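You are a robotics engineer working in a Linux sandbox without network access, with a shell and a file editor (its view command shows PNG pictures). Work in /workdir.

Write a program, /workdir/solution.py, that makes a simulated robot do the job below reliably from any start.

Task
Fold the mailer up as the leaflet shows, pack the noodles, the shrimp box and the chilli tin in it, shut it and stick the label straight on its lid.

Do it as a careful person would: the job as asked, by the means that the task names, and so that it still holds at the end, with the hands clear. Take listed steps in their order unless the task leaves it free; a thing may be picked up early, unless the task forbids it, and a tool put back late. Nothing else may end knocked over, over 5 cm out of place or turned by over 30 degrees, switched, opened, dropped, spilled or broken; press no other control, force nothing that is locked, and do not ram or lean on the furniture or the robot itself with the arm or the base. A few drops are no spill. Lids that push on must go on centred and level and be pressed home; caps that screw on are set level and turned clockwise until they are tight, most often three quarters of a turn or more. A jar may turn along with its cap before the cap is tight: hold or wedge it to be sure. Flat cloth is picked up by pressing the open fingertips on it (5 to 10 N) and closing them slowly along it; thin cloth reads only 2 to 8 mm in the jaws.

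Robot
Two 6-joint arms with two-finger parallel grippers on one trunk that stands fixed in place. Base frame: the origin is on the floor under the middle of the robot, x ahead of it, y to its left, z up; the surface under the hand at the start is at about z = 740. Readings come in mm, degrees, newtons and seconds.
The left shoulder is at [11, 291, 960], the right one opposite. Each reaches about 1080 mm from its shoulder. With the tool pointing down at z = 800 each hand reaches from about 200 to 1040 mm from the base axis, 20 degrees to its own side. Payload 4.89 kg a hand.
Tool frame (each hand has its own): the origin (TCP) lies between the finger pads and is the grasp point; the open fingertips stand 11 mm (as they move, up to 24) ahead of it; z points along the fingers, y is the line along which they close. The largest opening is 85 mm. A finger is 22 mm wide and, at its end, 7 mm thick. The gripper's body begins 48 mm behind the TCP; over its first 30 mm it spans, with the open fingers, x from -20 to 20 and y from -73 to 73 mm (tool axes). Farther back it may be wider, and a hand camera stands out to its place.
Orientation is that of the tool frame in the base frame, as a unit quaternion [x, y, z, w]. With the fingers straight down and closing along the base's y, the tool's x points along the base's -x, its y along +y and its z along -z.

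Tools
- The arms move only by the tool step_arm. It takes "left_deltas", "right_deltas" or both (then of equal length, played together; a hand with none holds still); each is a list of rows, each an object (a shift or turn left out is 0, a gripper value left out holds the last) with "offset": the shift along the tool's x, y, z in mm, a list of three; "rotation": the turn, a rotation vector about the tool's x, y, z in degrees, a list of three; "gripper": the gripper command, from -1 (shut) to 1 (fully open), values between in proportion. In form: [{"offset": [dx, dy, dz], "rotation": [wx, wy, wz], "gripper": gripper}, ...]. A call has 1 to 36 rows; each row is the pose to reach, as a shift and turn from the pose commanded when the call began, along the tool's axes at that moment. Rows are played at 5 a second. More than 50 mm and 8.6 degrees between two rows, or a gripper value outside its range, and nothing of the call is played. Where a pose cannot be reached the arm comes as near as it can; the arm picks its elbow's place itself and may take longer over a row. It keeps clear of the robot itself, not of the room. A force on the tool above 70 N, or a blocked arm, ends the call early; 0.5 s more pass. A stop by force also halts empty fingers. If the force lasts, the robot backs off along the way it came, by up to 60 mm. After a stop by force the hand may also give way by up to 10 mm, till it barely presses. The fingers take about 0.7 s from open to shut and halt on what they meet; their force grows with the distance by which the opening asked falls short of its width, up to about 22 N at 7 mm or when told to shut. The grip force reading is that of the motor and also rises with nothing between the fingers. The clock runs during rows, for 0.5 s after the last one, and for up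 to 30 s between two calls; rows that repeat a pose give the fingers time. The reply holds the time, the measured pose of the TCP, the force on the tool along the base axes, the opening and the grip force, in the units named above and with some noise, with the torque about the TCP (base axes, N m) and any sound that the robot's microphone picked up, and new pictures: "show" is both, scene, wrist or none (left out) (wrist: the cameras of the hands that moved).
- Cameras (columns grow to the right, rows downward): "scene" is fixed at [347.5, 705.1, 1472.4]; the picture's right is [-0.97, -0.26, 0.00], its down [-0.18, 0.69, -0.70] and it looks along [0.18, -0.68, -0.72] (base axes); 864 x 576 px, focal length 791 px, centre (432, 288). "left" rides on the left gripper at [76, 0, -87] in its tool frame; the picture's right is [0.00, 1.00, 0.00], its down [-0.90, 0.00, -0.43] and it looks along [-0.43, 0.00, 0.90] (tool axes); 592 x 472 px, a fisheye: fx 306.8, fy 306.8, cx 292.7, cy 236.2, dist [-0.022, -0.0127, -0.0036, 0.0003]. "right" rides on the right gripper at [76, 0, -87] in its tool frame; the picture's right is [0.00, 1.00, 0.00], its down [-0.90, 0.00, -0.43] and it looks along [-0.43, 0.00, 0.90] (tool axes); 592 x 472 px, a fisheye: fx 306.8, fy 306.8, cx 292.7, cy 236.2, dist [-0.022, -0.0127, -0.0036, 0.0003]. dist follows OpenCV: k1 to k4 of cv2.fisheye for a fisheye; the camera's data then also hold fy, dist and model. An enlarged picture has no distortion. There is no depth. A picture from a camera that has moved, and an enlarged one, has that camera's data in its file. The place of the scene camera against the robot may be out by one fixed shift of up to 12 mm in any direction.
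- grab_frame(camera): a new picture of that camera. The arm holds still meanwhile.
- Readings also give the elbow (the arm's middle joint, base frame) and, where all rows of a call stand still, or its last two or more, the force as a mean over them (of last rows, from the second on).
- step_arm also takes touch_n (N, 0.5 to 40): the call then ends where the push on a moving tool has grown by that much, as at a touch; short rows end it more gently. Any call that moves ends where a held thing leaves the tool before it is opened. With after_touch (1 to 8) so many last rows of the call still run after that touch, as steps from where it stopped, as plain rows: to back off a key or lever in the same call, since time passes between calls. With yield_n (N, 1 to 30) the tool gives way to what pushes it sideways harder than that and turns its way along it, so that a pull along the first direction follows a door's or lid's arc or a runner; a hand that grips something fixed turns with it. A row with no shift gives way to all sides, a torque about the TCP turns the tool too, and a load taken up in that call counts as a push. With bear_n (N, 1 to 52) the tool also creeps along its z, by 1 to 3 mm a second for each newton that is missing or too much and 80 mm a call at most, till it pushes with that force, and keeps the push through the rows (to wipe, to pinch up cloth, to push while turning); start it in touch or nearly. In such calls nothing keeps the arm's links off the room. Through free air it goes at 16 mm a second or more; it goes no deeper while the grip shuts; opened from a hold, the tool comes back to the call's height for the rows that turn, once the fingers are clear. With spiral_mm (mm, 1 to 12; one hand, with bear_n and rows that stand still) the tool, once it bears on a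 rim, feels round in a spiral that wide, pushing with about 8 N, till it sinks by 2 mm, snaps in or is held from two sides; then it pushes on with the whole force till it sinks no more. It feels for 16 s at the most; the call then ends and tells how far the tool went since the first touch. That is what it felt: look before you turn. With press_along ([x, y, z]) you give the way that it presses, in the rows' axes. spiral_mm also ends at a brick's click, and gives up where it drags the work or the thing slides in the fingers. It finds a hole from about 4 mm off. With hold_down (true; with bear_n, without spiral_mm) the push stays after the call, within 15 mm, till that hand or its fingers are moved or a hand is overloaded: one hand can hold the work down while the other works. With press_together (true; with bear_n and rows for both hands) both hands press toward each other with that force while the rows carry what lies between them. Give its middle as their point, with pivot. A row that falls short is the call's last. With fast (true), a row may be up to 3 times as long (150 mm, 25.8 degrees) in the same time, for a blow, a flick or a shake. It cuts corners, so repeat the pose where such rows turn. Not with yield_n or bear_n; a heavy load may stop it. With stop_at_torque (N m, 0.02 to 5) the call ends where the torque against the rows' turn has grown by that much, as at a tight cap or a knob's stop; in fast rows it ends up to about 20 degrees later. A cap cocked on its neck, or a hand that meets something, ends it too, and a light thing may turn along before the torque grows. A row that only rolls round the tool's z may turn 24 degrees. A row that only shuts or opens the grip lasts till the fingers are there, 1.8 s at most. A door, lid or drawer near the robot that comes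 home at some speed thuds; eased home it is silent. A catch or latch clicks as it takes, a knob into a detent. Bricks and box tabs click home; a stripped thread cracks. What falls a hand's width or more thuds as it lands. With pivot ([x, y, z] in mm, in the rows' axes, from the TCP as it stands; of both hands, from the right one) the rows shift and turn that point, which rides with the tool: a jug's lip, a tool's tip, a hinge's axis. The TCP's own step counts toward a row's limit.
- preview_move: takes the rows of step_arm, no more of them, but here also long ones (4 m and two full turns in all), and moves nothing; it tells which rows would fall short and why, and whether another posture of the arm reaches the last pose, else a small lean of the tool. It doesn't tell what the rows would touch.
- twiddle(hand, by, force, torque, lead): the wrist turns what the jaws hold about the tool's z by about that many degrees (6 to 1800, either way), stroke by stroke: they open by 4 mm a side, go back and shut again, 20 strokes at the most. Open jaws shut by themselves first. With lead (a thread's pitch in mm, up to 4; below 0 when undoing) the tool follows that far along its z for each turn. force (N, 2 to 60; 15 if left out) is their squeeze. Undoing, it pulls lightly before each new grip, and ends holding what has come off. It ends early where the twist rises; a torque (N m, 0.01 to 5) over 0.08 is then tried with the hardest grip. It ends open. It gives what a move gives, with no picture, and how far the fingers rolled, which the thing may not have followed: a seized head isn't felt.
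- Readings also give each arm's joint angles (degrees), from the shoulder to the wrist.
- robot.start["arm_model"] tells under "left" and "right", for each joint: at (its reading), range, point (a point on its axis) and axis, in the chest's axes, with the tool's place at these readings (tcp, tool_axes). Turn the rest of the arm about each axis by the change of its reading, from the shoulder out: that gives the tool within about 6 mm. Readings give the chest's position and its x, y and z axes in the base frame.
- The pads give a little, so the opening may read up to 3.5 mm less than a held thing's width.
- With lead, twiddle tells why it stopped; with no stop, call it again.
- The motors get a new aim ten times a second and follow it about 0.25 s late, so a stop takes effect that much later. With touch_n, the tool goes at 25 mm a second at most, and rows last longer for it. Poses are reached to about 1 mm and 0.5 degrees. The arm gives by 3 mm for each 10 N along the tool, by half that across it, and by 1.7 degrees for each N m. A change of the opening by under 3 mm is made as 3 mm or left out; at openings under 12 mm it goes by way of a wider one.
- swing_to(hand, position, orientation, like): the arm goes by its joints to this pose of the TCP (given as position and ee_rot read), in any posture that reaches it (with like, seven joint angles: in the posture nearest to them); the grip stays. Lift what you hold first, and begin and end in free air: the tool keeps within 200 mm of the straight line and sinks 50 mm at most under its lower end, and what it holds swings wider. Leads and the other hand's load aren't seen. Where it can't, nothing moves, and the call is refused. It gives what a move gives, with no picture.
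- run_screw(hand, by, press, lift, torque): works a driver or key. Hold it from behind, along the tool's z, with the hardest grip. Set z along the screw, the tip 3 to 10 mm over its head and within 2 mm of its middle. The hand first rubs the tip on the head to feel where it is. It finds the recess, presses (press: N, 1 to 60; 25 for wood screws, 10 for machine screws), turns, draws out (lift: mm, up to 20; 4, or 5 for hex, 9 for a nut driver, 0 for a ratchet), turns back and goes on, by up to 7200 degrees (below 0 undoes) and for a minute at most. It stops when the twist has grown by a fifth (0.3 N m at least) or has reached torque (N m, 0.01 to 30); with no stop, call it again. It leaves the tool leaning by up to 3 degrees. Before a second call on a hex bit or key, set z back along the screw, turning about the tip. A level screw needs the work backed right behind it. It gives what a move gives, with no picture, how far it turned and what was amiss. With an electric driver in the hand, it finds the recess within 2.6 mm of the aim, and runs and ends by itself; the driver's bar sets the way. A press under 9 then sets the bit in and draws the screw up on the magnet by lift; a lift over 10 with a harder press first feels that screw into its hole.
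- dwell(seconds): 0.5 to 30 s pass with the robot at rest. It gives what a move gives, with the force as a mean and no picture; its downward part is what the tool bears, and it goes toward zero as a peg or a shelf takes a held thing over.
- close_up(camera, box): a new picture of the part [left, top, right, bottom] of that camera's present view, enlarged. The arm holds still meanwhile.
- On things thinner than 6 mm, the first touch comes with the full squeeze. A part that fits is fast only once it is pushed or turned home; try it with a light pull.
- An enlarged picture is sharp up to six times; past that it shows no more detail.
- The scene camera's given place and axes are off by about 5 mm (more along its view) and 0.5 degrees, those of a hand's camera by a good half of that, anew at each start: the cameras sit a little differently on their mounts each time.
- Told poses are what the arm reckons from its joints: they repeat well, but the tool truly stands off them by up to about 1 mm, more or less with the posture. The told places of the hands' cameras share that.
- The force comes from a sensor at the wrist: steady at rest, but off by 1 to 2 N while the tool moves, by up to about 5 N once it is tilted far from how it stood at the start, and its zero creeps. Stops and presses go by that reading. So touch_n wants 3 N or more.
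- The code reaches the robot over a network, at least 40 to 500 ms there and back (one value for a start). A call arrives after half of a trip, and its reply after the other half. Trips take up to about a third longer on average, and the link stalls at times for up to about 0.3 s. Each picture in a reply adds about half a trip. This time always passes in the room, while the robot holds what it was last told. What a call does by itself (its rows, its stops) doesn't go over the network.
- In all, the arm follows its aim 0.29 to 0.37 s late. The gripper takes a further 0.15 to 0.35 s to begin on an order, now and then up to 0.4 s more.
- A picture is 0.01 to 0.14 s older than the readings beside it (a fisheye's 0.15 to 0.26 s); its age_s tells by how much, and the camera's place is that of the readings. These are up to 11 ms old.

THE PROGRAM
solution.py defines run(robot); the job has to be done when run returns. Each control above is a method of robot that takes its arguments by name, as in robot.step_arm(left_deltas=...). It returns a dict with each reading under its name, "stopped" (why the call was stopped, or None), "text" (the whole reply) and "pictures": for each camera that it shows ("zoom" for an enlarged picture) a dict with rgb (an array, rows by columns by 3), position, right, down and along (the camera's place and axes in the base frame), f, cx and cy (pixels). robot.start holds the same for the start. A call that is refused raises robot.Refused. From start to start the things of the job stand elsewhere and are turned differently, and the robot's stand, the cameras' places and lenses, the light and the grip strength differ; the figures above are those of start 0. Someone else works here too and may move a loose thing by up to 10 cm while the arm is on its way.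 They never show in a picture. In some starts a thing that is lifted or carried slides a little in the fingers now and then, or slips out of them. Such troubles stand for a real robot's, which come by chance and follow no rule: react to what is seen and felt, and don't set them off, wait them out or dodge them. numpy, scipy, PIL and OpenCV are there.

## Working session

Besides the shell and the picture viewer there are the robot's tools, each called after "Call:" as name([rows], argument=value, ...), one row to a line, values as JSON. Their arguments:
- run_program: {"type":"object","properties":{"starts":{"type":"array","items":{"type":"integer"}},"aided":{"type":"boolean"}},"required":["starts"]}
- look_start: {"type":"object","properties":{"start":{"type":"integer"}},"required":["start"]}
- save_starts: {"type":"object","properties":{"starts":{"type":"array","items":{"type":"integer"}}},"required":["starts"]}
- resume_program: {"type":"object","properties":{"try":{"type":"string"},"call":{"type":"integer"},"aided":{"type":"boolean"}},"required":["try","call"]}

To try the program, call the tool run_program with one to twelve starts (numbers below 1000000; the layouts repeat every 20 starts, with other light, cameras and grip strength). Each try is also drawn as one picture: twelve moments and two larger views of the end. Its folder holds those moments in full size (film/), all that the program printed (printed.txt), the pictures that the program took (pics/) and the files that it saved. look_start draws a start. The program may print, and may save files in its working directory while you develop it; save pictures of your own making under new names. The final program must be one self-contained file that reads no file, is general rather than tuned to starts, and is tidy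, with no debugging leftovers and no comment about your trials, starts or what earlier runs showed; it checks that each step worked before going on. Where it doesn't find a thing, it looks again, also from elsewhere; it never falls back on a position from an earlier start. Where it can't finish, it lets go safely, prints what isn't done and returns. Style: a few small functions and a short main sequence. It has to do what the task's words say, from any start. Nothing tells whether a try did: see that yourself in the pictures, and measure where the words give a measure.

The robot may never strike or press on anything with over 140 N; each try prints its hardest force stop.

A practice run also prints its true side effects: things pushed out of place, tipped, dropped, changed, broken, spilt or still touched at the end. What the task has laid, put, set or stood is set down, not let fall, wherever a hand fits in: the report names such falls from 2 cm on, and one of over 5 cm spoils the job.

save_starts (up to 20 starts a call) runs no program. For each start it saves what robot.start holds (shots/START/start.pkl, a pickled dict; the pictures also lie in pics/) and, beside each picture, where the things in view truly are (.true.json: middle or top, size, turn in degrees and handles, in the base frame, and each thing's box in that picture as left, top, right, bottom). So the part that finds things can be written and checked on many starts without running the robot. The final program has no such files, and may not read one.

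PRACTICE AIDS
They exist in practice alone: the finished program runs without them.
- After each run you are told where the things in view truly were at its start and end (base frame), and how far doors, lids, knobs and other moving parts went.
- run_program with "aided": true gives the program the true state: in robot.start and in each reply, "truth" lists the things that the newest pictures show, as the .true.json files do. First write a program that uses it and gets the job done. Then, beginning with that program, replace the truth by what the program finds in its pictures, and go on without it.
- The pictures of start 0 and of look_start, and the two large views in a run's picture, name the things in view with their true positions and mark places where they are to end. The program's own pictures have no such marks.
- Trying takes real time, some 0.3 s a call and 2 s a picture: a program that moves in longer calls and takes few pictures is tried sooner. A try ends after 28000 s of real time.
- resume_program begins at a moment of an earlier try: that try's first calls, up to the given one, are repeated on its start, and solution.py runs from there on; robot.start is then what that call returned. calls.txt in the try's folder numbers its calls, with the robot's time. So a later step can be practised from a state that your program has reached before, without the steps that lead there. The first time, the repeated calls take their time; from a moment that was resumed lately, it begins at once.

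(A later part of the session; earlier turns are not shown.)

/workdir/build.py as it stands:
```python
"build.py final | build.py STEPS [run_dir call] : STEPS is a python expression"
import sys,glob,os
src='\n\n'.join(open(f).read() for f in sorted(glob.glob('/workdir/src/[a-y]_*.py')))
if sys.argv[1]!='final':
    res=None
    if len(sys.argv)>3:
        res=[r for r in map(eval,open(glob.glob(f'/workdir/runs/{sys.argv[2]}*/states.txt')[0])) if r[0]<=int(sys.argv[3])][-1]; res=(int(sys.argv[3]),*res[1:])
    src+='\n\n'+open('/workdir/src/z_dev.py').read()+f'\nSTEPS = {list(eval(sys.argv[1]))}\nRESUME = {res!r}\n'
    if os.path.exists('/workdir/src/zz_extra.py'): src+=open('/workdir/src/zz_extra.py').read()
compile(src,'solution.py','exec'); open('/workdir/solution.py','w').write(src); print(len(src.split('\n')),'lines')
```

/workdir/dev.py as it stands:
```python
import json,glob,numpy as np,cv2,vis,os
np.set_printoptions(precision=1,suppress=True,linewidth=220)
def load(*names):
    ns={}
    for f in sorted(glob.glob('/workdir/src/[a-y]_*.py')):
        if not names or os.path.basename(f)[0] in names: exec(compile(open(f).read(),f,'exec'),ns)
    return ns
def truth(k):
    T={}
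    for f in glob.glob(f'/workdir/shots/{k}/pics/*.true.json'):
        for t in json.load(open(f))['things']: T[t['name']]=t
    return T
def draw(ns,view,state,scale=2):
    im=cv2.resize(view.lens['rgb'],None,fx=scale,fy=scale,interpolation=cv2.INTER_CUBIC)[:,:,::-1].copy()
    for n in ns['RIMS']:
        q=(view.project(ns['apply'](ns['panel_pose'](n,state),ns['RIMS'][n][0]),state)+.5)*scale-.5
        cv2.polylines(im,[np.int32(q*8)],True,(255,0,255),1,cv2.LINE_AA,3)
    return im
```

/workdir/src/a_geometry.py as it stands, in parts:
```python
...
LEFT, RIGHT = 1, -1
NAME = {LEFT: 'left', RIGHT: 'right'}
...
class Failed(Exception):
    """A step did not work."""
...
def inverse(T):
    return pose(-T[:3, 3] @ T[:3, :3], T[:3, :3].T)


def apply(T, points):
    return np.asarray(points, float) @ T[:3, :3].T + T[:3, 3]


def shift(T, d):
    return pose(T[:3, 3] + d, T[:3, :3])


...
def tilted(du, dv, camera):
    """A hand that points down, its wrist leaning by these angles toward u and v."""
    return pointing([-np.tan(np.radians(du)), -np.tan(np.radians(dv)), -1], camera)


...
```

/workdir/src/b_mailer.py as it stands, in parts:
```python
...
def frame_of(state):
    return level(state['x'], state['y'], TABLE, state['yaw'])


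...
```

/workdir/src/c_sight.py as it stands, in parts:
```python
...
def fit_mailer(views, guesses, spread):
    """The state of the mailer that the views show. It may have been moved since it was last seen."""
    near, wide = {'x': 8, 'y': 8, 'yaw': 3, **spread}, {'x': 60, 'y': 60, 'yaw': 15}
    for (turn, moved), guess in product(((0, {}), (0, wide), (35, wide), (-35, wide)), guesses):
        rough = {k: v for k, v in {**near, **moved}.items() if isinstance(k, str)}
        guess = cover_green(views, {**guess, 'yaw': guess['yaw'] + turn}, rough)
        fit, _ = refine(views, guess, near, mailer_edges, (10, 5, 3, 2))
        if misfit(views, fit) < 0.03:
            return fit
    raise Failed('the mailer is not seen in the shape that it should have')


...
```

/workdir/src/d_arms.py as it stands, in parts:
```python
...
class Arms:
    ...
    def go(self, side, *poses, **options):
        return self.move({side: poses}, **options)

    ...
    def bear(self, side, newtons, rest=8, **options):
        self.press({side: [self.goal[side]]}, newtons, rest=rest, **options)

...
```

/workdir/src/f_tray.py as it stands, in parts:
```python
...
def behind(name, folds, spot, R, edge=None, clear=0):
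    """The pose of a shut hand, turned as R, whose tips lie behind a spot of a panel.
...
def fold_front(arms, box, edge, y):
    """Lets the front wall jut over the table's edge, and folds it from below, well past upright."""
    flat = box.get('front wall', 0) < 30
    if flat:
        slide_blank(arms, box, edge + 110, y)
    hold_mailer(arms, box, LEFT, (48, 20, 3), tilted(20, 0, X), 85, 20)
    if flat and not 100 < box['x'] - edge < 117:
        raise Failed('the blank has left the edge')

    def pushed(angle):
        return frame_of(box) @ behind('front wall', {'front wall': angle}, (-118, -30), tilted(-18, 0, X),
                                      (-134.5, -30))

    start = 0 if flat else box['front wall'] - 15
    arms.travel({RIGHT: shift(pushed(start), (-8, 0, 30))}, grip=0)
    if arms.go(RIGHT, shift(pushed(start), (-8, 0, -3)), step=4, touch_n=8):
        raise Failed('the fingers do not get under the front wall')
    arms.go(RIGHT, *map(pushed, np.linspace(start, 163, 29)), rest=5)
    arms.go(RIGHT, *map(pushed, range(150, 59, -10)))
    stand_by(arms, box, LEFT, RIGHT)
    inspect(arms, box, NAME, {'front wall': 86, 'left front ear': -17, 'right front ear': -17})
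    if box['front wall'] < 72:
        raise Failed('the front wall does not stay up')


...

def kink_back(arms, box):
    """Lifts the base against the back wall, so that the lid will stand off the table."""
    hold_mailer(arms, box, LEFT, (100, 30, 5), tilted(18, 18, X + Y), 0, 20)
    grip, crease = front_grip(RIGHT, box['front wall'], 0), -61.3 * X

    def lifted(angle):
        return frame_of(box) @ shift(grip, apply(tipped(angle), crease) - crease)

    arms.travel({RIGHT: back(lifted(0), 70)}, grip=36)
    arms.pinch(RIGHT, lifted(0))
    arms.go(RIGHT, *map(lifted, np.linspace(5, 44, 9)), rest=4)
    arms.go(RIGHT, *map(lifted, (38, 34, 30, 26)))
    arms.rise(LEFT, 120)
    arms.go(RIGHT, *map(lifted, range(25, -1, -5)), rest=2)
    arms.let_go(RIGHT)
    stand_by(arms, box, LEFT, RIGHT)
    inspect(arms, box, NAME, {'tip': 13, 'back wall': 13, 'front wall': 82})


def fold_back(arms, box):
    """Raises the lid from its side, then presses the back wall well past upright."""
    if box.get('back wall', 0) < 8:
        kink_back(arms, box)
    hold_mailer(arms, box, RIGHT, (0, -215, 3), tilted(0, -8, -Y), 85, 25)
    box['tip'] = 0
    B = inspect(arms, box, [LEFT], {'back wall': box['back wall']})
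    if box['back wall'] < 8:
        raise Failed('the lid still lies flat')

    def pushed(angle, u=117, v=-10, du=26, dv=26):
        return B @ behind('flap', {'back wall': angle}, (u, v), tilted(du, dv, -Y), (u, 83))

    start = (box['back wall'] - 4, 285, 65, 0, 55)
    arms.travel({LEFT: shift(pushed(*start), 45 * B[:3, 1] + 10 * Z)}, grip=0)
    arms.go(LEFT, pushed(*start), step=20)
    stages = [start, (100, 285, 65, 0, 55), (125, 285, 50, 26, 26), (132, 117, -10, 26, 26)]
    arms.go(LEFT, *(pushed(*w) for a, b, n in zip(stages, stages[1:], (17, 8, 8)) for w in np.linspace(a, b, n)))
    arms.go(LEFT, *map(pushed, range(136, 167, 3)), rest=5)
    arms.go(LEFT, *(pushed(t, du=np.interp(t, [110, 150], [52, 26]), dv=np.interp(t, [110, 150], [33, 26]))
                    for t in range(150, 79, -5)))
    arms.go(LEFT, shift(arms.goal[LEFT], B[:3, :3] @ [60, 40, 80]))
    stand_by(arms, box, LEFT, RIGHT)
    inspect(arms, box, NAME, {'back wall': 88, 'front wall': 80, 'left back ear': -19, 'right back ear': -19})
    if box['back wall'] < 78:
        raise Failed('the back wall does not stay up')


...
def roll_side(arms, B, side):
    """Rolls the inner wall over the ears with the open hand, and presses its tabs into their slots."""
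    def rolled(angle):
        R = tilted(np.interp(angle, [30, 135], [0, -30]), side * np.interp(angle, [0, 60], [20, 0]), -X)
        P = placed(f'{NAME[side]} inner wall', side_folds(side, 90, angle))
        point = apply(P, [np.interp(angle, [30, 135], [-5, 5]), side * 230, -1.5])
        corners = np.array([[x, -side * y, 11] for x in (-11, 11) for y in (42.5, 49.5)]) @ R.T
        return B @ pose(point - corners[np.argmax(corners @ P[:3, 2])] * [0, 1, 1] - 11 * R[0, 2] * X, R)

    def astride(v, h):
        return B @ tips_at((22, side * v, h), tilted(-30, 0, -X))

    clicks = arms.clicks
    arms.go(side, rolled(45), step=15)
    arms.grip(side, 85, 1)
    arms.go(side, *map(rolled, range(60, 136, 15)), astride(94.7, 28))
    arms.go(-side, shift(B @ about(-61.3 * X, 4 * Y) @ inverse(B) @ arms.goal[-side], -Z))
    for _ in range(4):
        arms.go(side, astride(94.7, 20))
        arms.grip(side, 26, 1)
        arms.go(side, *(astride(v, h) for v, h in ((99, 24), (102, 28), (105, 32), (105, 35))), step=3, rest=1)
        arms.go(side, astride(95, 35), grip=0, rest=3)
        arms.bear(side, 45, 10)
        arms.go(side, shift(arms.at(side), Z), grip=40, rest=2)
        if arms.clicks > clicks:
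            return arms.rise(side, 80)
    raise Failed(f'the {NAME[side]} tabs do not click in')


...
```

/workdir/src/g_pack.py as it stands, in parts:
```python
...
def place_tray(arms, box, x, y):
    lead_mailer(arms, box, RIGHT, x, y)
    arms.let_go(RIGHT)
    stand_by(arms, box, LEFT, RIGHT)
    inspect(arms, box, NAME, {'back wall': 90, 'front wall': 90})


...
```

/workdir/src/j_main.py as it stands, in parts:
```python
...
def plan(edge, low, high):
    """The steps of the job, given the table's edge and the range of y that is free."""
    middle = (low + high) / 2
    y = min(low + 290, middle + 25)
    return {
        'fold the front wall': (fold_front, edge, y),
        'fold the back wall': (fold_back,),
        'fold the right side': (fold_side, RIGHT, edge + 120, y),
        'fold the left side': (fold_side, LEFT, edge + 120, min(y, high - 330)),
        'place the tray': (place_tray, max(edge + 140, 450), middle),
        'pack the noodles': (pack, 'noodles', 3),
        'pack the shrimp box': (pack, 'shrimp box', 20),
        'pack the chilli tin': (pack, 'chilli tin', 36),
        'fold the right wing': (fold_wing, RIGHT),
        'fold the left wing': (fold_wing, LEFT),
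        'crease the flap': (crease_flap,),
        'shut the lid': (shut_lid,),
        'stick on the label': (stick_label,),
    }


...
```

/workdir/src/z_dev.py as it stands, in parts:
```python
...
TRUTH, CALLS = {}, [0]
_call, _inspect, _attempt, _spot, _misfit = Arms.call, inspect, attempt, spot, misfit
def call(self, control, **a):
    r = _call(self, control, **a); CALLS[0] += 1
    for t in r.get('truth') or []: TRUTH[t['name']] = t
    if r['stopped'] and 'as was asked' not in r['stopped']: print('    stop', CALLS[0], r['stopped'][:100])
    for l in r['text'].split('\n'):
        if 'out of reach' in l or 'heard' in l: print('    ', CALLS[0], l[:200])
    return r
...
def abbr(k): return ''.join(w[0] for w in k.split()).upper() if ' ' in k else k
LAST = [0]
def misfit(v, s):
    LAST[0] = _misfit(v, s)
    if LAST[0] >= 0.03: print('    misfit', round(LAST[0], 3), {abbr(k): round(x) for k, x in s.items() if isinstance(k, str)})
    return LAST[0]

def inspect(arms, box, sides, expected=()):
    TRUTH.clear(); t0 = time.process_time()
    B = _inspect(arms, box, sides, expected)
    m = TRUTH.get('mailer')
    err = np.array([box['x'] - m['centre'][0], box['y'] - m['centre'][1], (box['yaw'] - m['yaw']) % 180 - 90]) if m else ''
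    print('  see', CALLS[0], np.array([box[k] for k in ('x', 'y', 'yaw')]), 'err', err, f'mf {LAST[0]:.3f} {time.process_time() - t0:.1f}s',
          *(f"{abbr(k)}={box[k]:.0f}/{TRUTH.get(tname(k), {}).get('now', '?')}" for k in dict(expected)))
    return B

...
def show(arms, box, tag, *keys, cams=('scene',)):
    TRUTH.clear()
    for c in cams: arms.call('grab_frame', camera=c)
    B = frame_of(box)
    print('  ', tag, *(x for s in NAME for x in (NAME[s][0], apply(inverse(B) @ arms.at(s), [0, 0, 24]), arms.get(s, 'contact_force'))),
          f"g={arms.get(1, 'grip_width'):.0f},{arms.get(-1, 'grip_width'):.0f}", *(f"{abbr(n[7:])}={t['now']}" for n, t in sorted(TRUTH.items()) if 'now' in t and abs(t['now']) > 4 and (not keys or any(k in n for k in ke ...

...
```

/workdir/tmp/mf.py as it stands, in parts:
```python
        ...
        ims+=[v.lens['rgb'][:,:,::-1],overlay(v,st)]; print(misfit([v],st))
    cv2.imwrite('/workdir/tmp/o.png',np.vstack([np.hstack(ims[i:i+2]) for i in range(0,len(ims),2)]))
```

Call:
resume_program(try="052_start8", call=64, aided=true)

```text
start 8: the program ran to its end; ended at 150 s after 19 calls; force stops 0; side effects: kit box back is still touched; kit box right inner is still touched; picture: runs/054_start8/film.png
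truly, at the start (base frame, mm): mailer middle [440.0, 51.0, 741.0], turned -116.0 degrees; noodles middle [556.0, -299.0, 758.0], turned -93.0 degrees; mailer inside top [444.0, 49.0, 743.0], turned -116.0 degrees; shrimp box middle [469.0, -287.0, 758.0], turned -98.0 degrees; chilli tin middle [381.0, -285.0, 758.0], turned -95.0 degrees; label middle [532.0, 468.0, 815.0], turned -91.0 degrees; mailer left back ear middle [581.0, 119.0, 741.0], turned to 0.0 degrees (shut 90.0, open 0.0); mailer left outer wall middle [500.0, 172.0, 741.0], turned to 0.0 degrees (shut 90.0, open 0.0); mailer left wall top middle [517.0, 208.0, 741.0], turned to 0.0 degrees (shut 90.0, open 0.0); mailer left inner wall middle [534.0, 243.0, 741.0], turned to 0.0 degrees (shut 90.0, open 0.0); mailer back wall middle [529.0, 8.0, 741.0], turned to -0.0 degrees (shut 90.0, open 0.0); mailer left lid wing middle [665.0, 68.0, 741.0], turned to 0.0 degrees (shut 90.0, open 0.0); mailer left front ear middle [407.0, 204.0, 741.0], turned to -0.0 degrees (shut 90.0, open 0.0); mailer lid middle [615.0, -35.0, 741.0], turned to -0.0 degrees (shut 90.0, open 0.0); goods board middle [468.0, -292.0, 745.0], turned -95.0 degrees; mailer front wall middle [353.0, 94.0, 741.0], turned to 0.0 degrees (shut 90.0, open 0.0)
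truly, at the end (base frame, mm): mailer middle [392.0, 86.0, 741.0], turned -89.0 degrees; noodles middle [556.0, -299.0, 758.0], turned -93.0 degrees; mailer inside top [396.0, 86.0, 743.0], turned -89.0 degrees; shrimp box middle [469.0, -287.0, 758.0], turned -98.0 degrees; chilli tin middle [381.0, -285.0, 758.0], turned -95.0 degrees; label middle [532.0, 468.0, 815.0], turned -91.0 degrees; mailer right inner wall middle [395.0, -128.0, 741.0], turned to 0.1 degrees (shut 90.0, open 0.0); mailer back wall middle [418.0, 86.0, 753.0], turned to 161.2 degrees (shut 90.0, open 0.0); mailer right wall top middle [394.0, -89.0, 741.0], turned to -0.1 degrees (shut 90.0, open 0.0); mailer lid middle [336.0, 85.0, 801.0], turned to -18.8 degrees (shut 90.0, open 0.0); mailer right outer wall middle [394.0, -49.0, 741.0], turned to 0.0 degrees (shut 90.0, open 0.0); mailer front wall middle [324.0, 85.0, 777.0], turned to 79.6 degrees (shut 90.0, open 0.0); mailer right back ear middle [430.0, -17.0, 778.0], turned to -73.4 degrees (shut 90.0, open 0.0); mailer left back ear middle [427.0, 189.0, 778.0], turned to -73.4 degrees (shut 90.0, open 0.0); mailer right lid wing middle [338.0, -30.0, 802.0], turned to 0.0 degrees (shut 90.0, open 0.0); mailer right front ear middle [312.0, -35.0, 774.0], turned to -29.5 degrees (shut 90.0, open 0.0)
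truly, parts that move: mailer left back ear turns from 90 (shut) to 0 (open) degrees: 0 at the start, -73.4 to 0.1 on the way, -73.4 at the end; mailer left outer wall turns from 90 (shut) to 0 (open) degrees: 0 at the start, 0 to 0.5 on the way, 0.4 at the end; mailer left wall top turns from 90 (shut) to 0 (open) degrees: 0 at the start, 0 to 0.1 on the way, 0.1 at the end; mailer left inner wall turns from 90 (shut) to 0 (open) degrees: 0 at the start, 0 to 0 on the way, -0 at the end; mailer back wall turns from 90 (shut) to 0 (open) degrees: -0 at the start, -0 to 161.2 on the way, 161.2 at the end; mailer left lid wing turns from 90 (shut) to 0 (open) degrees: 0 at the start, 0 to 0.1 on the way, 0.1 at the end; mailer left front ear turns from 90 (shut) to 0 (open) degrees: -0 at the start, -65.1 to -0 on the way, -30 at the end; mailer lid turns from 90 (shut) to 0 (open) degrees: -0 at the start, -18.8 to 1 on the way, -18.8 at the end
   start l [ 29.4 -11.1  49. ] [ 3.2  3.4 -0.6] r [  -1.4 -212.2   -9.6] [-3.6  1.8 25.3] g=0,86 BW=130.1 FW=80.6 RFE=-29.7
     cmd [ 28.8 -11.7  48.8] [393.  85. 742.] [-0.3  0.2 -0. ]
   145 l [ 21.9 -11.1  41.7] [ 7.  -1.3  5.5] r [  -1.4 -212.2   -9.6] [-3.2  1.9 25.3] g=0,86 BW=139.9 FW=80.6 LBE=-6.8 RBE=-6.8 RFE=-29.7
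     cmd [ 20.4 -11.3  40.1] [393.  85. 741.] [-0.4  0.3  0. ]
   154 l [ 17.6 -10.6  36.7] [10.4 -5.4 15.6] r [  -1.5 -212.2   -9.6] [-3.1  2.3 25.2] g=0,86 BW=146.1 FW=80.6 LBE=-20.1 RBE=-20.1 RFE=-29.7
     cmd [ 15.2 -10.7  32.5] [392.  85. 741.] [-0.5  0.3  0.1]
   160 l [ 15.5 -10.5  33.1] [12.2 -6.8 22.6] r [  -1.5 -212.2   -9.6] [-3.2  2.3 25.2] g=0,86 BW=150.4 FW=80.6 LBE=-32.5 RBE=-32.5 RFE=-29.7
     cmd [ 12.4 -10.7  27.2] [392.  85. 741.] [-0.5  0.3  0.1]
   166 l [ 13.2 -10.4  29.3] [14.7 -8.3 23.9] r [  -1.5 -212.1   -9.5] [-3.4  2.8 24.9] g=0,86 BW=155.5 FW=79.6 LBE=-51.9 lid=-8.1 RBE=-51.9 RFE=-29.6
     cmd [  9.7 -10.4  23. ] [392.  86. 741.] [-0.6  0.3  0.2]
   170 l [ 10.5 -10.4  23.7] [13.6 -8.8 22.1] r [  -1.5 -212.    -9.6] [-3.3  2.7 25.2] g=0,86 BW=161.1 FW=79.6 LBE=-72.7 lid=-18.5 RBE=-72.7 RFE=-29.5
     cmd [  7.3 -10.3  17.9] [392.  86. 741.] [-0.6  0.2  0.2]
end call 83 t 149.4
```

```bash
cd /workdir && cat > src/zz_extra.py <<'EOF'
def EXTRA(arms, box):
    box.update(x=393.9, y=85, yaw=0.6); B = frame_of(box)
    def pushed(angle, u=117, v=-10, du=26, dv=26):
        return B @ behind('flap', {'back wall': angle}, (u, v), tilted(du, dv, -Y), (u, 83))
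    def S(tag):
        show(arms, box, tag, cams=('scene',)); print('     cmd', apply(inverse(B) @ arms.goal[LEFT], [0, 0, 24]))
    arms.go(LEFT, *map(pushed, range(136, 167, 3)), rest=5); print(arms.read['text'][:700])
    S('fast')
    for i in range(3):
        arms.call('dwell', seconds=1); S('dwell')
EOF
python build.py '[]' 052_start8 64
```

```text
1253 lines
```

Call:
resume_program(try="052_start8", call=64, aided=true)

```text
start 8: the program ran to its end; ended at 148 s after 9 calls; force stops 0; side effects: kit box back is still touched; kit box right inner is still touched; picture: runs/055_start8/film.png
truly, at the start (base frame, mm): mailer middle [440.0, 51.0, 741.0], turned -116.0 degrees; noodles middle [556.0, -299.0, 758.0], turned -93.0 degrees; mailer inside top [444.0, 49.0, 743.0], turned -116.0 degrees; shrimp box middle [469.0, -287.0, 758.0], turned -98.0 degrees; chilli tin middle [381.0, -285.0, 758.0], turned -95.0 degrees; label middle [532.0, 468.0, 815.0], turned -91.0 degrees; mailer left back ear middle [581.0, 119.0, 741.0], turned to 0.0 degrees (shut 90.0, open 0.0); mailer left outer wall middle [500.0, 172.0, 741.0], turned to 0.0 degrees (shut 90.0, open 0.0); mailer left wall top middle [517.0, 208.0, 741.0], turned to 0.0 degrees (shut 90.0, open 0.0); mailer left inner wall middle [534.0, 243.0, 741.0], turned to 0.0 degrees (shut 90.0, open 0.0); mailer back wall middle [529.0, 8.0, 741.0], turned to -0.0 degrees (shut 90.0, open 0.0); mailer left lid wing middle [665.0, 68.0, 741.0], turned to 0.0 degrees (shut 90.0, open 0.0); mailer left front ear middle [407.0, 204.0, 741.0], turned to -0.0 degrees (shut 90.0, open 0.0); mailer lid middle [615.0, -35.0, 741.0], turned to -0.0 degrees (shut 90.0, open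 0.0); goods board middle [468.0, -292.0, 745.0], turned -95.0 degrees; mailer front wall middle [353.0, 94.0, 741.0], turned to 0.0 degrees (shut 90.0, open 0.0)
truly, at the end (base frame, mm): mailer middle [392.0, 85.0, 741.0], turned -89.0 degrees; noodles middle [556.0, -299.0, 758.0], turned -93.0 degrees; mailer inside top [396.0, 85.0, 743.0], turned -89.0 degrees; shrimp box middle [469.0, -287.0, 758.0], turned -98.0 degrees; chilli tin middle [381.0, -285.0, 758.0], turned -95.0 degrees; label middle [532.0, 468.0, 815.0], turned -91.0 degrees; mailer right inner wall middle [395.0, -129.0, 741.0], turned to 0.1 degrees (shut 90.0, open 0.0); mailer back wall middle [420.0, 86.0, 756.0], turned to 157.2 degrees (shut 90.0, open 0.0); mailer right wall top middle [395.0, -89.0, 741.0], turned to -0.1 degrees (shut 90.0, open 0.0); mailer lid middle [337.0, 85.0, 803.0], turned to -11.2 degrees (shut 90.0, open 0.0); mailer right outer wall middle [394.0, -50.0, 741.0], turned to 0.0 degrees (shut 90.0, open 0.0); mailer front wall middle [324.0, 85.0, 777.0], turned to 79.7 degrees (shut 90.0, open 0.0); mailer right back ear middle [432.0, -22.0, 778.0], turned to -61.3 degrees (shut 90.0, open 0.0); mailer left back ear middle [429.0, 194.0, 778.0], turned to -61.3 degrees (shut 90.0, open 0.0); mailer right lid wing middle [338.0, -30.0, 803.0], turned to 0.0 degrees (shut 90.0, open 0.0); mailer right front ear middle [313.0, -35.0, 774.0], turned to -29.7 degrees (shut 90.0, open 0.0)
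truly, parts that move: mailer left back ear turns from 90 (shut) to 0 (open) degrees: 0 at the start, -61.3 to 0.1 on the way, -61.3 at the end; mailer left outer wall turns from 90 (shut) to 0 (open) degrees: 0 at the start, 0 to 0 on the way, 0 at the end; mailer left wall top turns from 90 (shut) to 0 (open) degrees: 0 at the start, 0 to 0 on the way, 0 at the end; mailer left inner wall turns from 90 (shut) to 0 (open) degrees: 0 at the start, 0 to 0 on the way, 0 at the end; mailer back wall turns from 90 (shut) to 0 (open) degrees: -0 at the start, -0 to 157.2 on the way, 157.2 at the end; mailer left lid wing turns from 90 (shut) to 0 (open) degrees: 0 at the start, 0 to 0.1 on the way, 0.1 at the end; mailer left front ear turns from 90 (shut) to 0 (open) degrees: -0 at the start, -0 to -0 on the way, -0 at the end; mailer lid turns from 90 (shut) to 0 (open) degrees: -0 at the start, -11.2 to 1 on the way, -11.2 at the end
t: 142.9
left_position: [419.3, 84.4, 792.8]
left_ee_rot: [0.71, -0.639, -0.007, 0.297]
left_contact_force: [12.7, 0.1, 29.8]
left_mean force: [13.74, 0.35, 34.54]
left_torque: [-0.38, 0.48, 0.02]
left_grip_width: 0.0
left_grasp_force: 30.9
left_joint angles: [12.2, 24.4, 0.0, 120.8, 125.5, 61.0, 103.1]
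left_elbow: [230.1, 376.1, 1347.0]
right_position: [394.8, -130.6, 754.2]
right_ee_rot: [0.709, -0.702, -0.051, -0.049]
right_contact_force: [-3.0, 1.9, 25.0]
right_mean force: [-2.86, 1.92, 25.03]
right_still pressing with: 25
right_torque: [-0.27, 0.12, 0.02]
right_grip_width: 86.0
right_grasp_force: 4.2
right_joint angles: [18.7, 21.8, 0.0, 136.8, 160.8, 82.2, -71.8]
right_elbow: [207.0, -
   fast l [ 15.9 -10.7  33. ] [12.7  0.1 29.8] r [  -1.4 -212.2   -9.6] [-3.   1.9 25. ] g=0,86 BW=150.0 FW=80.6 LBE=-29.5 RBE=-29.5 RFE=-29.7
     cmd [ 12.3 -12.5  24.9]
   dwell l [ 14.5 -10.4  30.8] [ 9.9 -0.9 22.6] r [  -1.5 -212.2   -9.6] [-2.9  1.9 25.3] g=0,86 BW=153.1 FW=79.7 LBE=-43.7 RBE=-43.7 RFE=-29.7
     cmd [ 12.3 -12.5  24.9]
   dwell l [ 13.1 -10.3  28.4] [ 8.4  0.4 16.4] r [  -1.5 -212.2   -9.6] [-3.   1.7 25.2] g=0,86 BW=156.2 FW=79.7 LBE=-56.6 lid=-9.3 RBE=-56.6 RFE=-29.7
     cmd [ 12.3 -12.5  24.9]
   dwell l [ 12.9 -10.6  27.2] [ 7.9  0.7 14.3] r [  -1.5 -212.2   -9.6] [-2.9  1.9 25.4] g=0,86 BW=157.2 FW=79.7 LBE=-61.2 lid=-11.2 RBE=-61.2 RFE=-29.7
     cmd [ 12.3 -12.5  24.9]
end call 73 t 148.2
```

```bash
cd /workdir && cat vis.py | head -40 && cat > tmp/t20.py <<'EOF'
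import sys; sys.path.insert(0,'/workdir')
from dev import *
ims=[]
for k in (0,4,8,10,15,17,14,18):
    p=vis.load(glob.glob(f'shots/{k}/pics/*scene.png')[0])
    xs,ys=np.arange(1100,200,-3),np.arange(600,-500,-3)
    P=np.stack(np.meshgrid(xs,ys,[740],indexing='ij'),-1)[:,:,0]-np.array(p['position'])
    c=P@np.column_stack([p['right'],p['down'],p['along']]); q=np.float32(c[...,:2]/c[...,2:]*p['f']+[p['cx'],p['cy']])
    im=cv2.remap(p['rgb'],q[...,0],q[...,1],1)[:,:,::-1].copy()
    for x in (300,700,800,900): cv2.line(im,(0,(1100-x)//3),(400,(1100-x)//3),(255,0,0),1); cv2.putText(im,str(x),(0,(1100-x)//3),0,.4,(255,0,0))
    cv2.putText(im,str(k),(320,20),0,.7,(0,0,255),2); ims.append(im)
cv2.imwrite('tmp/o.png',np.vstack([np.hstack(ims[:4]),np.hstack(ims[4:])]))
EOF
python tmp/t20.py
```

```text
import numpy as np, cv2, json
def load(path):
    p=json.load(open(path.replace('.png','.json')))
    p={k:(np.array(v) if isinstance(v,list) else v) for k,v in p.items()}
    p['rgb']=cv2.imread(path)[:,:,::-1].copy()
    return p
def project(p,X):
    X=np.asarray(X,float); d=X-p['position']
    x,y,z=d@p['right'],d@p['down'],d@p['along']
    if p.get('model')=='fisheye':
        r=np.hypot(x,y)+1e-9; th=np.arctan2(r,z); k=p['dist']
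        td=th*(1+k[0]*th**2+k[1]*th**4+k[2]*th**6+k[3]*th**8)
        return np.stack([p['cx']+p['f']*td*x/r,p['cy']+p['fy']*td*y/r],-1)
    z=np.where(z>1,z,1e-3)
    return np.stack([p['cx']+p['f']*x/z,p['cy']+p['f']*y/z],-1)
def ortho(p,c,yaw,us,vs,z,res):
    u=np.arange(us[1],us[0],-res); v=np.arange(vs[1],vs[0],-res)
    U,V=np.meshgrid(u,v,indexing='ij'); a=np.radians(yaw)
    X=np.stack([c[0]+U*np.cos(a)-V*np.sin(a),c[1]+U*np.sin(a)+V*np.cos(a),np.full(U.shape,z)],-1)
    m=project(p,X).astype(np.float32)
    return cv2.remap(p['rgb'],m[...,0],m[...,1],cv2.INTER_CUBIC)
def grid(im,us,vs,res,step=20):
    im=im.copy()
    for u in range(int(np.ceil(us[0]/step))*step,int(us[1]),step):
        y=int(round((us[1]-u)/res)); ov=im.copy(); cv2.line(ov,(0,y),(im.shape[1],y),(255,255,255),1); im=cv2.addWeighted(ov,.25,im,.75,0); cv2.putText(im,str(u),(0,y),0,.4,(0,0,255),1)
    for v in range(int(np.ceil(vs[0]/step))*step,int(vs[1]),step):
        x=int(round((vs[1]-v)/res)); ov=im.copy(); cv2.line(ov,(x,0),(x,im.shape[0]),(255,255,255),1); im=cv2.addWeighted(ov,.25,im,.75,0); cv2.putText(im,str(v),(x,12),0,.4,(0,0,255),1)
    return im
```

View /workdir/tmp/o.png

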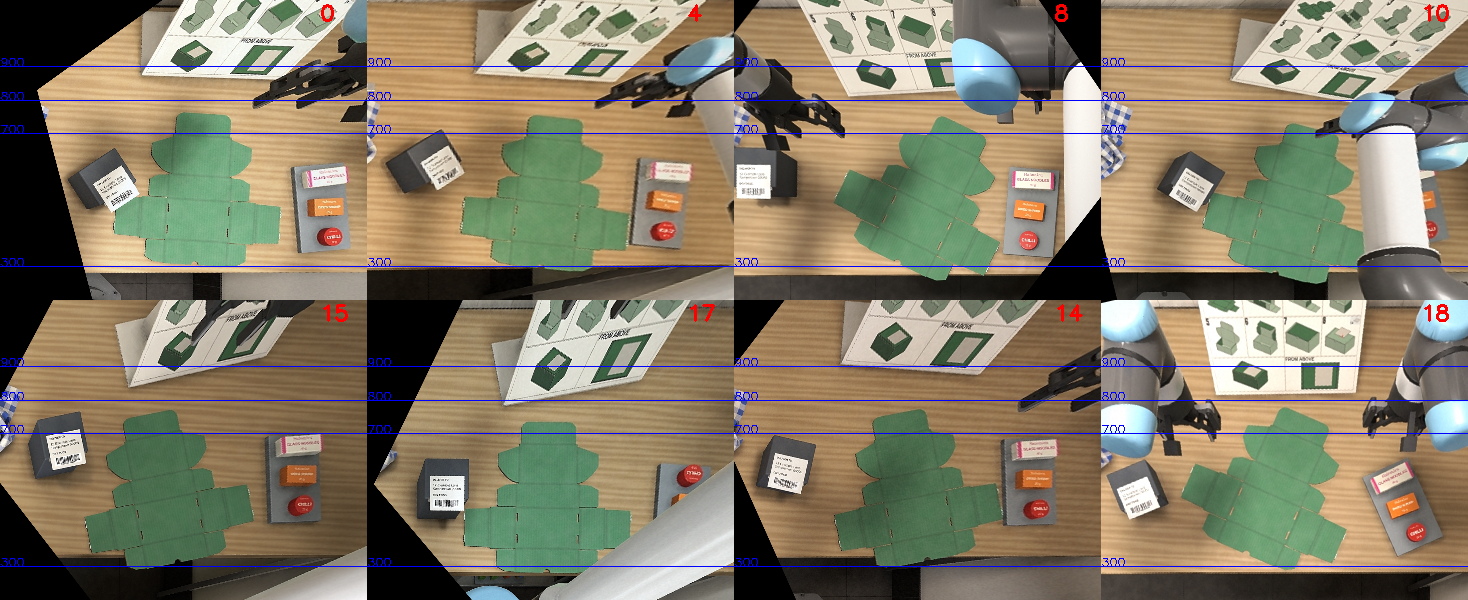

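```bash
cd /workdir && python - <<'EOF'
def sub(p,*pairs):
    s=open(p).read()
    for a,b in pairs:
        assert s.count(a)==1,(a,s.count(a)); s=s.replace(a,b)
    open(p,'w').write(s)
sub('src/f_tray.py',
("""    arms.go(LEFT, *map(pushed, range(136, 167, 3)), rest=5)
""","""    arms.go(LEFT, *map(pushed, range(134, 165, 3)))
    arms.call('dwell', seconds=4)
"""),
("""def kink_back(arms, box):
    \"\"\"Lifts the base against the back wall, so that the lid will stand off the table.\"\"\"""",
"""def kink_back(arms, box, x):
    \"\"\"Lifts the base against the back wall, so that the lid will stand off the table, and sets it down at x.\"\"\""""),
("""    arms.go(RIGHT, *map(lifted, range(25, -1, -5)), rest=2)
""","""    arms.go(RIGHT, *map(lifted, range(25, -1, -5)))
    box['x'] = x
    arms.go(RIGHT, lifted(0), step=15, rest=2)
"""),
("def fold_back(arms, box):","def fold_back(arms, box, x):"),
("        kink_back(arms, box)\n","        kink_back(arms, box, x)\n"),
("""        arms.bear(side, 45, 10)
""","""        arms.bear(side, 50, 12)
        if arms.clicks == clicks:
            arms.go(side, shift(arms.goal[side], -3 * Z), rest=8)
"""),
("""    inspect(arms, box, NAME, {'front wall': 86, 'left front ear': -17, 'right front ear': -17})""",
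"""    inspect(arms, box, NAME, {'front wall': 83, 'left front ear': -28, 'right front ear': -28})"""),
("""{'tip': 13, 'back wall': 13, 'front wall': 82}""","""{'tip': 14, 'back wall': 14, 'front wall': 76}"""),
)
sub('src/j_main.py',
("    y = min(low + 290, middle + 25)\n","    x, y = max(edge + 120, 440), min(low + 290, middle + 25)\n"),
("(fold_back,)","(fold_back, x)"),
("RIGHT, edge + 120, y)","RIGHT, x, y)"),
("LEFT, edge + 120, min","LEFT, x, min"))
open('ed.py','w').write('''def sub(p,*pairs):
    p='/workdir/src/'+p; s=open(p).read()
    for a,b in pairs:
        assert s.count(a)==1,(a,s.count(a)); s=s.replace(a,b)
    open(p,'w').write(s)
''')
EOF
cat > src/zz_extra.py <<'EOF'
def after(name, *keys):
    f = globals()[name]
    def g(arms, *a):
        r = f(arms, *a); show(arms, STATE_BOX[0], name, *keys, cams=('scene', 'left', 'right')); return r
    globals()[name] = g
STATE_BOX = [None]
_fs = fold_side
def fold_side(arms, box, *a):
    STATE_BOX[0] = box; return _fs(arms, box, *a)
for n in ('raise_side', 'nudge_lid', 'roll_side'): after(n)
EOF
python build.py 'range(5)'
```

```text
1258 lines
```

Call:
run_program(starts=[3,8], aided=true)

```text
start 3: the program ran to its end; ended at 184 s after 79 calls; force stops 0; side effects: kit box front is still touched; picture: runs/056_start3/film.png
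truly, at the start (base frame, mm): mailer middle [552.0, -32.0, 741.0], turned -62.0 degrees; noodles middle [677.0, -379.0, 758.0], turned -87.0 degrees; mailer inside top [556.0, -30.0, 743.0], turned -62.0 degrees; shrimp box middle [588.0, -375.0, 758.0], turned -92.0 degrees; chilli tin middle [501.0, -381.0, 758.0], turned -89.0 degrees; label middle [631.0, 338.0, 815.0], turned -124.0 degrees; goods board middle [589.0, -380.0, 745.0], turned -89.0 degrees; mailer left lid wing middle [669.0, 162.0, 741.0], turned to 0.0 degrees (shut 90.0, open 0.0); mailer left back ear middle [579.0, 122.0, 741.0], turned to 0.0 degrees (shut 90.0, open 0.0); mailer lid middle [723.0, 61.0, 741.0], turned to -0.0 degrees (shut 90.0, open 0.0); mailer back wall middle [638.0, 15.0, 741.0], turned to -0.0 degrees (shut 90.0, open 0.0); label feeder middle [662.0, 317.0, 777.0], turned -124.0 degrees; mailer right inner wall middle [654.0, -220.0, 741.0], turned to 0.0 degrees (shut 90.0, open 0.0); mailer left outer wall middle [488.0, 87.0, 741.0], turned to 0.0 degrees (shut 90.0, open 0.0); mailer left wall top middle [469.0, 122.0, 741.0], turned to 0.0 degrees (shut 90.0, open 0.0); mailer tuck flap middle [805.0, 105.0, 741.0], turned to -0.0 degrees (shut 90.0, open 0.0)
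truly, at the end (base frame, mm): mailer middle [500.0, -4.0, 742.0], turned -90.0 degrees; noodles middle [677.0, -379.0, 758.0], turned -87.0 degrees; mailer inside top [504.0, -4.0, 743.0], turned -90.0 degrees; shrimp box middle [588.0, -375.0, 758.0], turned -92.0 degrees; chilli tin middle [501.0, -381.0, 758.0], turned -89.0 degrees; label middle [631.0, 338.0, 815.0], turned -124.0 degrees; mailer front wall middle [438.0, -4.0, 778.0], turned to 88.0 degrees (shut 90.0, open 0.0); mailer left front ear middle [425.0, 116.0, 776.0], turned to -26.9 degrees (shut 90.0, open 0.0); mailer left outer wall middle [501.0, 131.0, 742.0], turned to 0.0 degrees (shut 90.0, open 0.0); mailer back wall middle [565.0, -4.0, 778.0], turned to 85.7 degrees (shut 90.0, open 0.0); mailer left wall top middle [501.0, 171.0, 742.0], turned to 0.3 degrees (shut 90.0, open 0.0); mailer left back ear middle [575.0, 116.0, 776.0], turned to -22.0 degrees (shut 90.0, open 0.0); mailer lid middle [572.0, -4.0, 874.0], turned to 0.3 degrees (shut 90.0, open 0.0); mailer left lid wing middle [572.0, 110.0, 874.0], turned to 0.2 degrees (shut 90.0, open 0.0); mailer right front ear middle [425.0, -124.0, 776.0], turned to -26.9 degrees (shut 90.0, open 0.0); mailer left inner wall middle [501.0, 210.0, 742.0], turned to 0.2 degrees (shut 90.0, open 0.0)
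truly, parts that move: mailer left lid wing turns from 90 (shut) to 0 (open) degrees: 0 at the start, 0 to 0.2 on the way, 0.2 at the end; mailer left back ear turns from 90 (shut) to 0 (open) degrees: 0 at the start, -49.1 to 0.1 on the way, -22 at the end; mailer lid turns from 90 (shut) to 0 (open) degrees: -0 at the start, -4.8 to 1.4 on the way, 0.3 at the end; mailer back wall turns from 90 (shut) to 0 (open) degrees: -0 at the start, -0 to 154 on the way, 85.7 at the end; mailer right inner wall turns from 90 (shut) to 0 (open) degrees: 0 at the start, -0.5 to 0.5 on the way, 0.1 at the end; mailer left outer wall turns from 90 (shut) to 0 (open) degrees: 0 at the start, 0 to 0.2 on the way, 0 at the end; mailer left wall top turns from 90 (shut) to 0 (open) degrees: 0 at the start, 0 to 0.3 on the way, 0.3 at the end; mailer tuck flap turns from 90 (shut) to 0 (open) degrees: -0 at the start, -0 to 0.4 on the way, 0.4 at the end
3  28.3] err [-0.7  0.7  0.3] mf 0.008 0.4s
  see 19 [507.9  -9.3   6.9] err [-0.1 -0.3 -0.1] mf 0.007 0.6s
  see 22 [496.5  -4.5   2. ] err [0.5 0.5 0. ] mf 0.007 0.5s
  see 25 [493.1  -3.9   0.7] err [ 0.1  0.1 -0.3] mf 0.006 0.4s
  see 28 [491.8  -3.5   0.9] err [-1.2  0.5 -0.1] mf 0.008 0.2s
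  see 38 [496.3  -3.3   1.6] err [-0.7  0.7 -0.4] mf 0.005 1.0s FW=81/81.3 LFE=-28/-28.1 RFE=-28/-28.1
== fold_back [501] call 38 t 82.7
  see 40 [496.2  -3.6   1.6] err [-0.8  0.4 -0.4] mf 0.012 0.2s
  see 56 [496.2  -3.1   1.6] err [-2.8  0.9 -0.4] mf 0.005 0.8s tip=14/? BW=14/? FW=74/74.8
  see 58 [496.5  -2.9   1.7] err [-2.5  1.1 -0.3] mf 0.007 0.3s
  see 62 [497.   -3.3   1.8] err [ 0.   0.7 -0.2] mf 0.004 0.3s BW=13/13.1
  see 72 [494.7  -3.4   2. ] err [-0.3  0.6 -0. ] mf 0.005 1.0s BW=88/? FW=79/? LBE=-23/-22.0 RBE=-23/-22.0
== fold_side [ -1 501  -4] call 72 t 171.0
  see 74 [494.7  -3.3   2. ] err [-0.3  0.7 -0. ] mf 0.001 0.3s
    misfit 0.033 {'x': 500, 'y': -4, 'yaw': 0, 'FW': 88, 'LFE': -28, 'RFE': -28, 'tip': 0, 'BW': 88, 'LBE': -23, 'RBE': -23}
    misfit 0.033 {'x': 500, 'y': -4, 'yaw': 0, 'FW': 88, 'LFE': -28, 'RFE': -28, 'tip': 0, 'BW': 88, 'LBE': -23, 'RBE': -23}
    misfit 0.033 {'x': 500, 'y': -4, 'yaw': 0, 'FW': 88, 'LFE': -28, 'RFE': -28, 'tip': 0, 'BW': 88, 'LBE': -23, 'RBE': -23}
    misfit 0.033 {'x': 500, 'y': -4, 'yaw': 0, 'FW': 88, 'LFE': -28, 'RFE': -28, 'tip': 0, 'BW': 88, 'LBE': -23, 'RBE': -23}
    misfit 0.422 {'x': 438, 'y': -59, 'yaw': 36, 'FW': 88, 'LFE': -28, 'RFE': -28, 'tip': 0, 'BW': 88, 'LBE': -23, 'RBE': -23}
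    misfit 0.422 {'x': 438, 'y': -59, 'yaw': 36, 'FW': 88, 'LFE': -28, 'RFE': -28, 'tip': 0, 'BW': 88, 'LBE': -23, 'RBE': -23}
    misfit 0.033 {'x': 500, 'y': -4, 'yaw': 0, 'FW': 88, 'LFE': -28, 'RFE': -28, 'tip': 0, 'BW': 88, 'LBE': -23, 'RBE': -23}
    misfit 0.033 {'x': 500, 'y': -4, 'yaw': 0, 'FW': 88, 'LFE': -28, 'RFE': -28, 'tip': 0, 'BW': 88, 'LBE': -23, 'RBE': -23}
GAVE UP the mailer is not seen in the shape that it should have
Traceback (most recent call last):
  File "solution.py", line 600, in inspect
    box.update(fit_mailer(views, [{**box, **expected}, dict(box)], dict.fromkeys(expected, 10)))
               ~~~~~~~~~~^^^^^^^^^^^^^^^^^^^^^^^^^^^^^^^^^^^^^^^^^^^^^^^^^^^^^^^^^^^^^^^^^^^^^^
  File "solution.py", line 328, in fit_mailer
    raise Failed('the mailer is not seen in the shape that it should have')
<run_path>.Failed: the mailer is not seen in the shape that it should have
end call 79 t 183.5

start 8: the program ran to its end; ended at 166 s after 76 calls; force stops 0; side effects: kit box front is still touched; picture: runs/056_start8/film.png
truly, at the start (base frame, mm): mailer middle [440.0, 51.0, 741.0], turned -116.0 degrees; noodles middle [556.0, -299.0, 758.0], turned -93.0 degrees; mailer inside top [444.0, 49.0, 743.0], turned -116.0 degrees; shrimp box middle [469.0, -287.0, 758.0], turned -98.0 degrees; chilli tin middle [381.0, -285.0, 758.0], turned -95.0 degrees; label middle [532.0, 468.0, 815.0], turned -91.0 degrees; mailer left back ear middle [581.0, 119.0, 741.0], turned to 0.0 degrees (shut 90.0, open 0.0); mailer left outer wall middle [500.0, 172.0, 741.0], turned to 0.0 degrees (shut 90.0, open 0.0); mailer left wall top middle [517.0, 208.0, 741.0], turned to 0.0 degrees (shut 90.0, open 0.0); mailer left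 inner wall middle [534.0, 243.0, 741.0], turned to 0.0 degrees (shut 90.0, open 0.0); mailer back wall middle [529.0, 8.0, 741.0], turned to -0.0 degrees (shut 90.0, open 0.0); mailer left lid wing middle [665.0, 68.0, 741.0], turned to 0.0 degrees (shut 90.0, open 0.0); mailer left front ear middle [407.0, 204.0, 741.0], turned to -0.0 degrees (shut 90.0, open 0.0); mailer lid middle [615.0, -35.0, 741.0], turned to -0.0 degrees (shut 90.0, open 0.0); goods board middle [468.0, -292.0, 745.0], turned -95.0 degrees; mailer front wall middle [353.0, 94.0, 741.0], turned to 0.0 degrees (shut 90.0, open 0.0)
truly, at the end (base frame, mm): mailer middle [439.0, 85.0, 742.0], turned -91.0 degrees; noodles middle [556.0, -299.0, 758.0], turned -93.0 degrees; mailer inside top [443.0, 85.0, 743.0], turned -91.0 degrees; shrimp box middle [469.0, -287.0, 758.0], turned -98.0 degrees; chilli tin middle [381.0, -285.0, 758.0], turned -95.0 degrees; label middle [532.0, 468.0, 815.0], turned -91.0 degrees; mailer front wall middle [377.0, 85.0, 778.0], turned to 88.2 degrees (shut 90.0, open 0.0); mailer left front ear middle [363.0, 204.0, 776.0], turned to -31.9 degrees (shut 90.0, open 0.0); mailer left outer wall middle [441.0, 220.0, 742.0], turned to 0.0 degrees (shut 90.0, open 0.0); mailer back wall middle [504.0, 84.0, 778.0], turned to 85.3 degrees (shut 90.0, open 0.0); mailer left wall top middle [441.0, 260.0, 742.0], turned to 0.0 degrees (shut 90.0, open 0.0); mailer left back ear middle [515.0, 205.0, 776.0], turned to -22.0 degrees (shut 90.0, open 0.0); mailer left lid wing middle [512.0, 199.0, 874.0], turned to 0.1 degrees (shut 90.0, open 0.0); mailer lid middle [511.0, 84.0, 874.0], turned to 0.2 degrees (shut 90.0, open 0.0); mailer right front ear middle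 [361.0, -33.0, 776.0], turned to -31.2 degrees (shut 90.0, open 0.0); mailer left inner wall middle [441.0, 299.0, 742.0], turned to -0.1 degrees (shut 90.0, open 0.0)
truly, parts that move: mailer left back ear turns from 90 (shut) to 0 (open) degrees: 0 at the start, -49.9 to 0 on the way, -22 at the end; mailer left outer wall turns from 90 (shut) to 0 (open) degrees: 0 at the start, 0 to 0.6 on the way, 0 at the end; mailer left wall top turns from 90 (shut) to 0 (open) degrees: 0 at the start, 0 to 0.1 on the way, 0 at the end; mailer left inner wall turns from 90 (shut) to 0 (open) degrees: 0 at the start, -0.1 to 0 on the way, -0.1 at the end; mailer back wall turns from 90 (shut) to 0 (open) degrees: -0 at the start, -0 to 154.2 on the way, 85.3 at the end; mailer left lid wing turns from 90 (shut) to 0 (open) degrees: 0 at the start, 0 to 0.1 on the way, 0.1 at the end; mailer left front ear turns from 90 (shut) to 0 (open) degrees: -0 at the start, -68.3 to -0 on the way, -31.9 at the end; mailer lid turns from 90 (shut) to 0 (open) degrees: -0 at the start, -6 to 1.2 on the way, 0.2 at the end
, 0.2]]
== fold_front [283  86] call 7 t 11.5
  see 10 [441.8  50.6 -26.4] err [ 1.8 -0.4 -0.4] mf 0.001 0.4s
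  see 19 [407.1  82.2  -6.2] err [ 1.1 -0.8 -0.2] mf 0.007 0.6s
  see 22 [396.9  86.   -1.5] err [ 0.9 -1.  -0.5] mf 0.007 0.5s
  see 25 [396.4  86.9  -1.5] err [ 1.4 -0.1 -0.5] mf 0.006 0.2s
  see 35 [399.1  86.6  -0.8] err [ 1.1 -0.4  0.2] mf 0.003 0.9s FW=82/82.0 LFE=-33/-32.2 RFE=-32/-32.2
== fold_back [440] call 35 t 72.2
  see 37 [399.7  87.2  -0.8] err [1.7 0.2 0.2] mf 0.006 0.2s
  see 53 [438.8  87.1  -1. ] err [-1.2  0.1  0. ] mf 0.001 0.8s tip=12/? BW=12/? FW=78/77.8
  see 55 [439.2  86.6  -1. ] err [-0.8 -0.4  0. ] mf 0.000 0.3s
  see 59 [439.2  86.5  -0.9] err [ 1.2 -0.5  0.1] mf 0.000 0.3s BW=11/12.1
  see 69 [438.2  87.2  -0.7] err [1.2 0.2 0.3] mf 0.001 1.0s BW=88/? FW=80/? LBE=-23/-22.1 RBE=-23/-22.1
== fold_side [ -1 440  86] call 69 t 155.1
  see 71 [438.7  87.9  -0.8] err [1.7 0.9 0.2] mf 0.001 0.3s
    misfit 0.032 {'x': 441, 'y': 85, 'yaw': -1, 'FW': 88, 'LFE': -33, 'RFE': -32, 'tip': 0, 'BW': 88, 'LBE': -23, 'RBE': -23}
    misfit 0.032 {'x': 441, 'y': 85, 'yaw': -1, 'FW': 88, 'LFE': -33, 'RFE': -32, 'tip': 0, 'BW': 88, 'LBE': -23, 'RBE': -23}
    misfit 0.032 {'x': 441, 'y': 85, 'yaw': -1, 'FW': 88, 'LFE': -33, 'RFE': -32, 'tip': 0, 'BW': 88, 'LBE': -23, 'RBE': -23}
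    misfit 0.032 {'x': 441, 'y': 85, 'yaw': -1, 'FW': 88, 'LFE': -33, 'RFE': -32, 'tip': 0, 'BW': 88, 'LBE': -23, 'RBE': -23}
    misfit 0.471 {'x': 376, 'y': 32, 'yaw': 37, 'FW': 88, 'LFE': -33, 'RFE': -32, 'tip': 0, 'BW': 88, 'LBE': -23, 'RBE': -23}
    misfit 0.471 {'x': 376, 'y': 32, 'yaw': 37, 'FW': 88, 'LFE': -33, 'RFE': -32, 'tip': 0, 'BW': 88, 'LBE': -23, 'RBE': -23}
    misfit 0.032 {'x': 441, 'y': 85, 'yaw': -1, 'FW': 88, 'LFE': -33, 'RFE': -32, 'tip': 0, 'BW': 88, 'LBE': -23, 'RBE': -23}
    misfit 0.032 {'x': 441, 'y': 85, 'yaw': -1, 'FW': 88, 'LFE': -33, 'RFE': -32, 'tip': 0, 'BW': 88, 'LBE': -23, 'RBE': -23}
GAVE UP the mailer is not seen in the shape that it should have
Traceback (most recent call last):
  File "solution.py", line 600, in inspect
    box.update(fit_mailer(views, [{**box, **expected}, dict(box)], dict.fromkeys(expected, 10)))
               ~~~~~~~~~~^^^^^^^^^^^^^^^^^^^^^^^^^^^^^^^^^^^^^^^^^^^^^^^^^^^^^^^^^^^^^^^^^^^^^^
  File "solution.py", line 328, in fit_mailer
    raise Failed('the mailer is not seen in the shape that it should have')
<run_path>.Failed: the mailer is not seen in the shape that it should have
end call 76 t 165.5
```

```bash
cd /workdir && python - <<'EOF'
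from ed import sub
sub('e_look.py',
("""    box.update(fit_mailer(views, [{**box, **expected}, dict(box)], dict.fromkeys(expected, 10)))
""","""    spread = {name: 3 for name in ('back wall', 'front wall') if name in box} | dict.fromkeys(expected, 10)
    box.update(fit_mailer(views, [box | expected, dict(box)], spread))
"""))
sub('c_sight.py',
("""    for (turn, moved), guess in product(""","""    fits = []
    for (turn, moved), guess in product("""),
("""        if misfit(views, fit) < 0.03:
            return fit
    raise Failed('the mailer is not seen in the shape that it should have')
""","""        fits.append((misfit(views, fit), fit))
        if fits[-1][0] < 0.025:
            break
    wrong, fit = min(fits, key=lambda pair: pair[0])
    if wrong > 0.06:
        raise Failed('the mailer is not seen in the shape that it should have')
    return fit
"""))
sub('z_dev.py',
("""    LAST[0] = _misfit(v, s)
    if LAST[0] >= 0.03: print('    misfit', round(LAST[0], 3), {abbr(k): round(x) for k, x in s.items() if isinstance(k, str)})
    return LAST[0]
""","""    LAST.append(_misfit(v, s)); STATES.append(s)
    return LAST[-1]
STATES = []
"""),
("""    TRUTH.clear(); t0 = time.process_time()
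    B = _inspect(arms, box, sides, expected)
""","""    TRUTH.clear(); LAST.clear(); STATES.clear(); t0 = time.process_time()
    try: B = _inspect(arms, box, sides, expected)
    except Failed:
        print('    misfit', CALLS[0], np.round(LAST, 3).tolist(), {abbr(k): round(x) for k, x in STATES[np.argmin(LAST)].items() if isinstance(k, str)}); raise
"""),
("f'mf {LAST[0]:.3f} {time","f'mf {min(LAST):.3f}/{len(LAST)} {time"))
EOF
python build.py '[2,3,4]' 056_start3 72
```

```text
1266 lines
```

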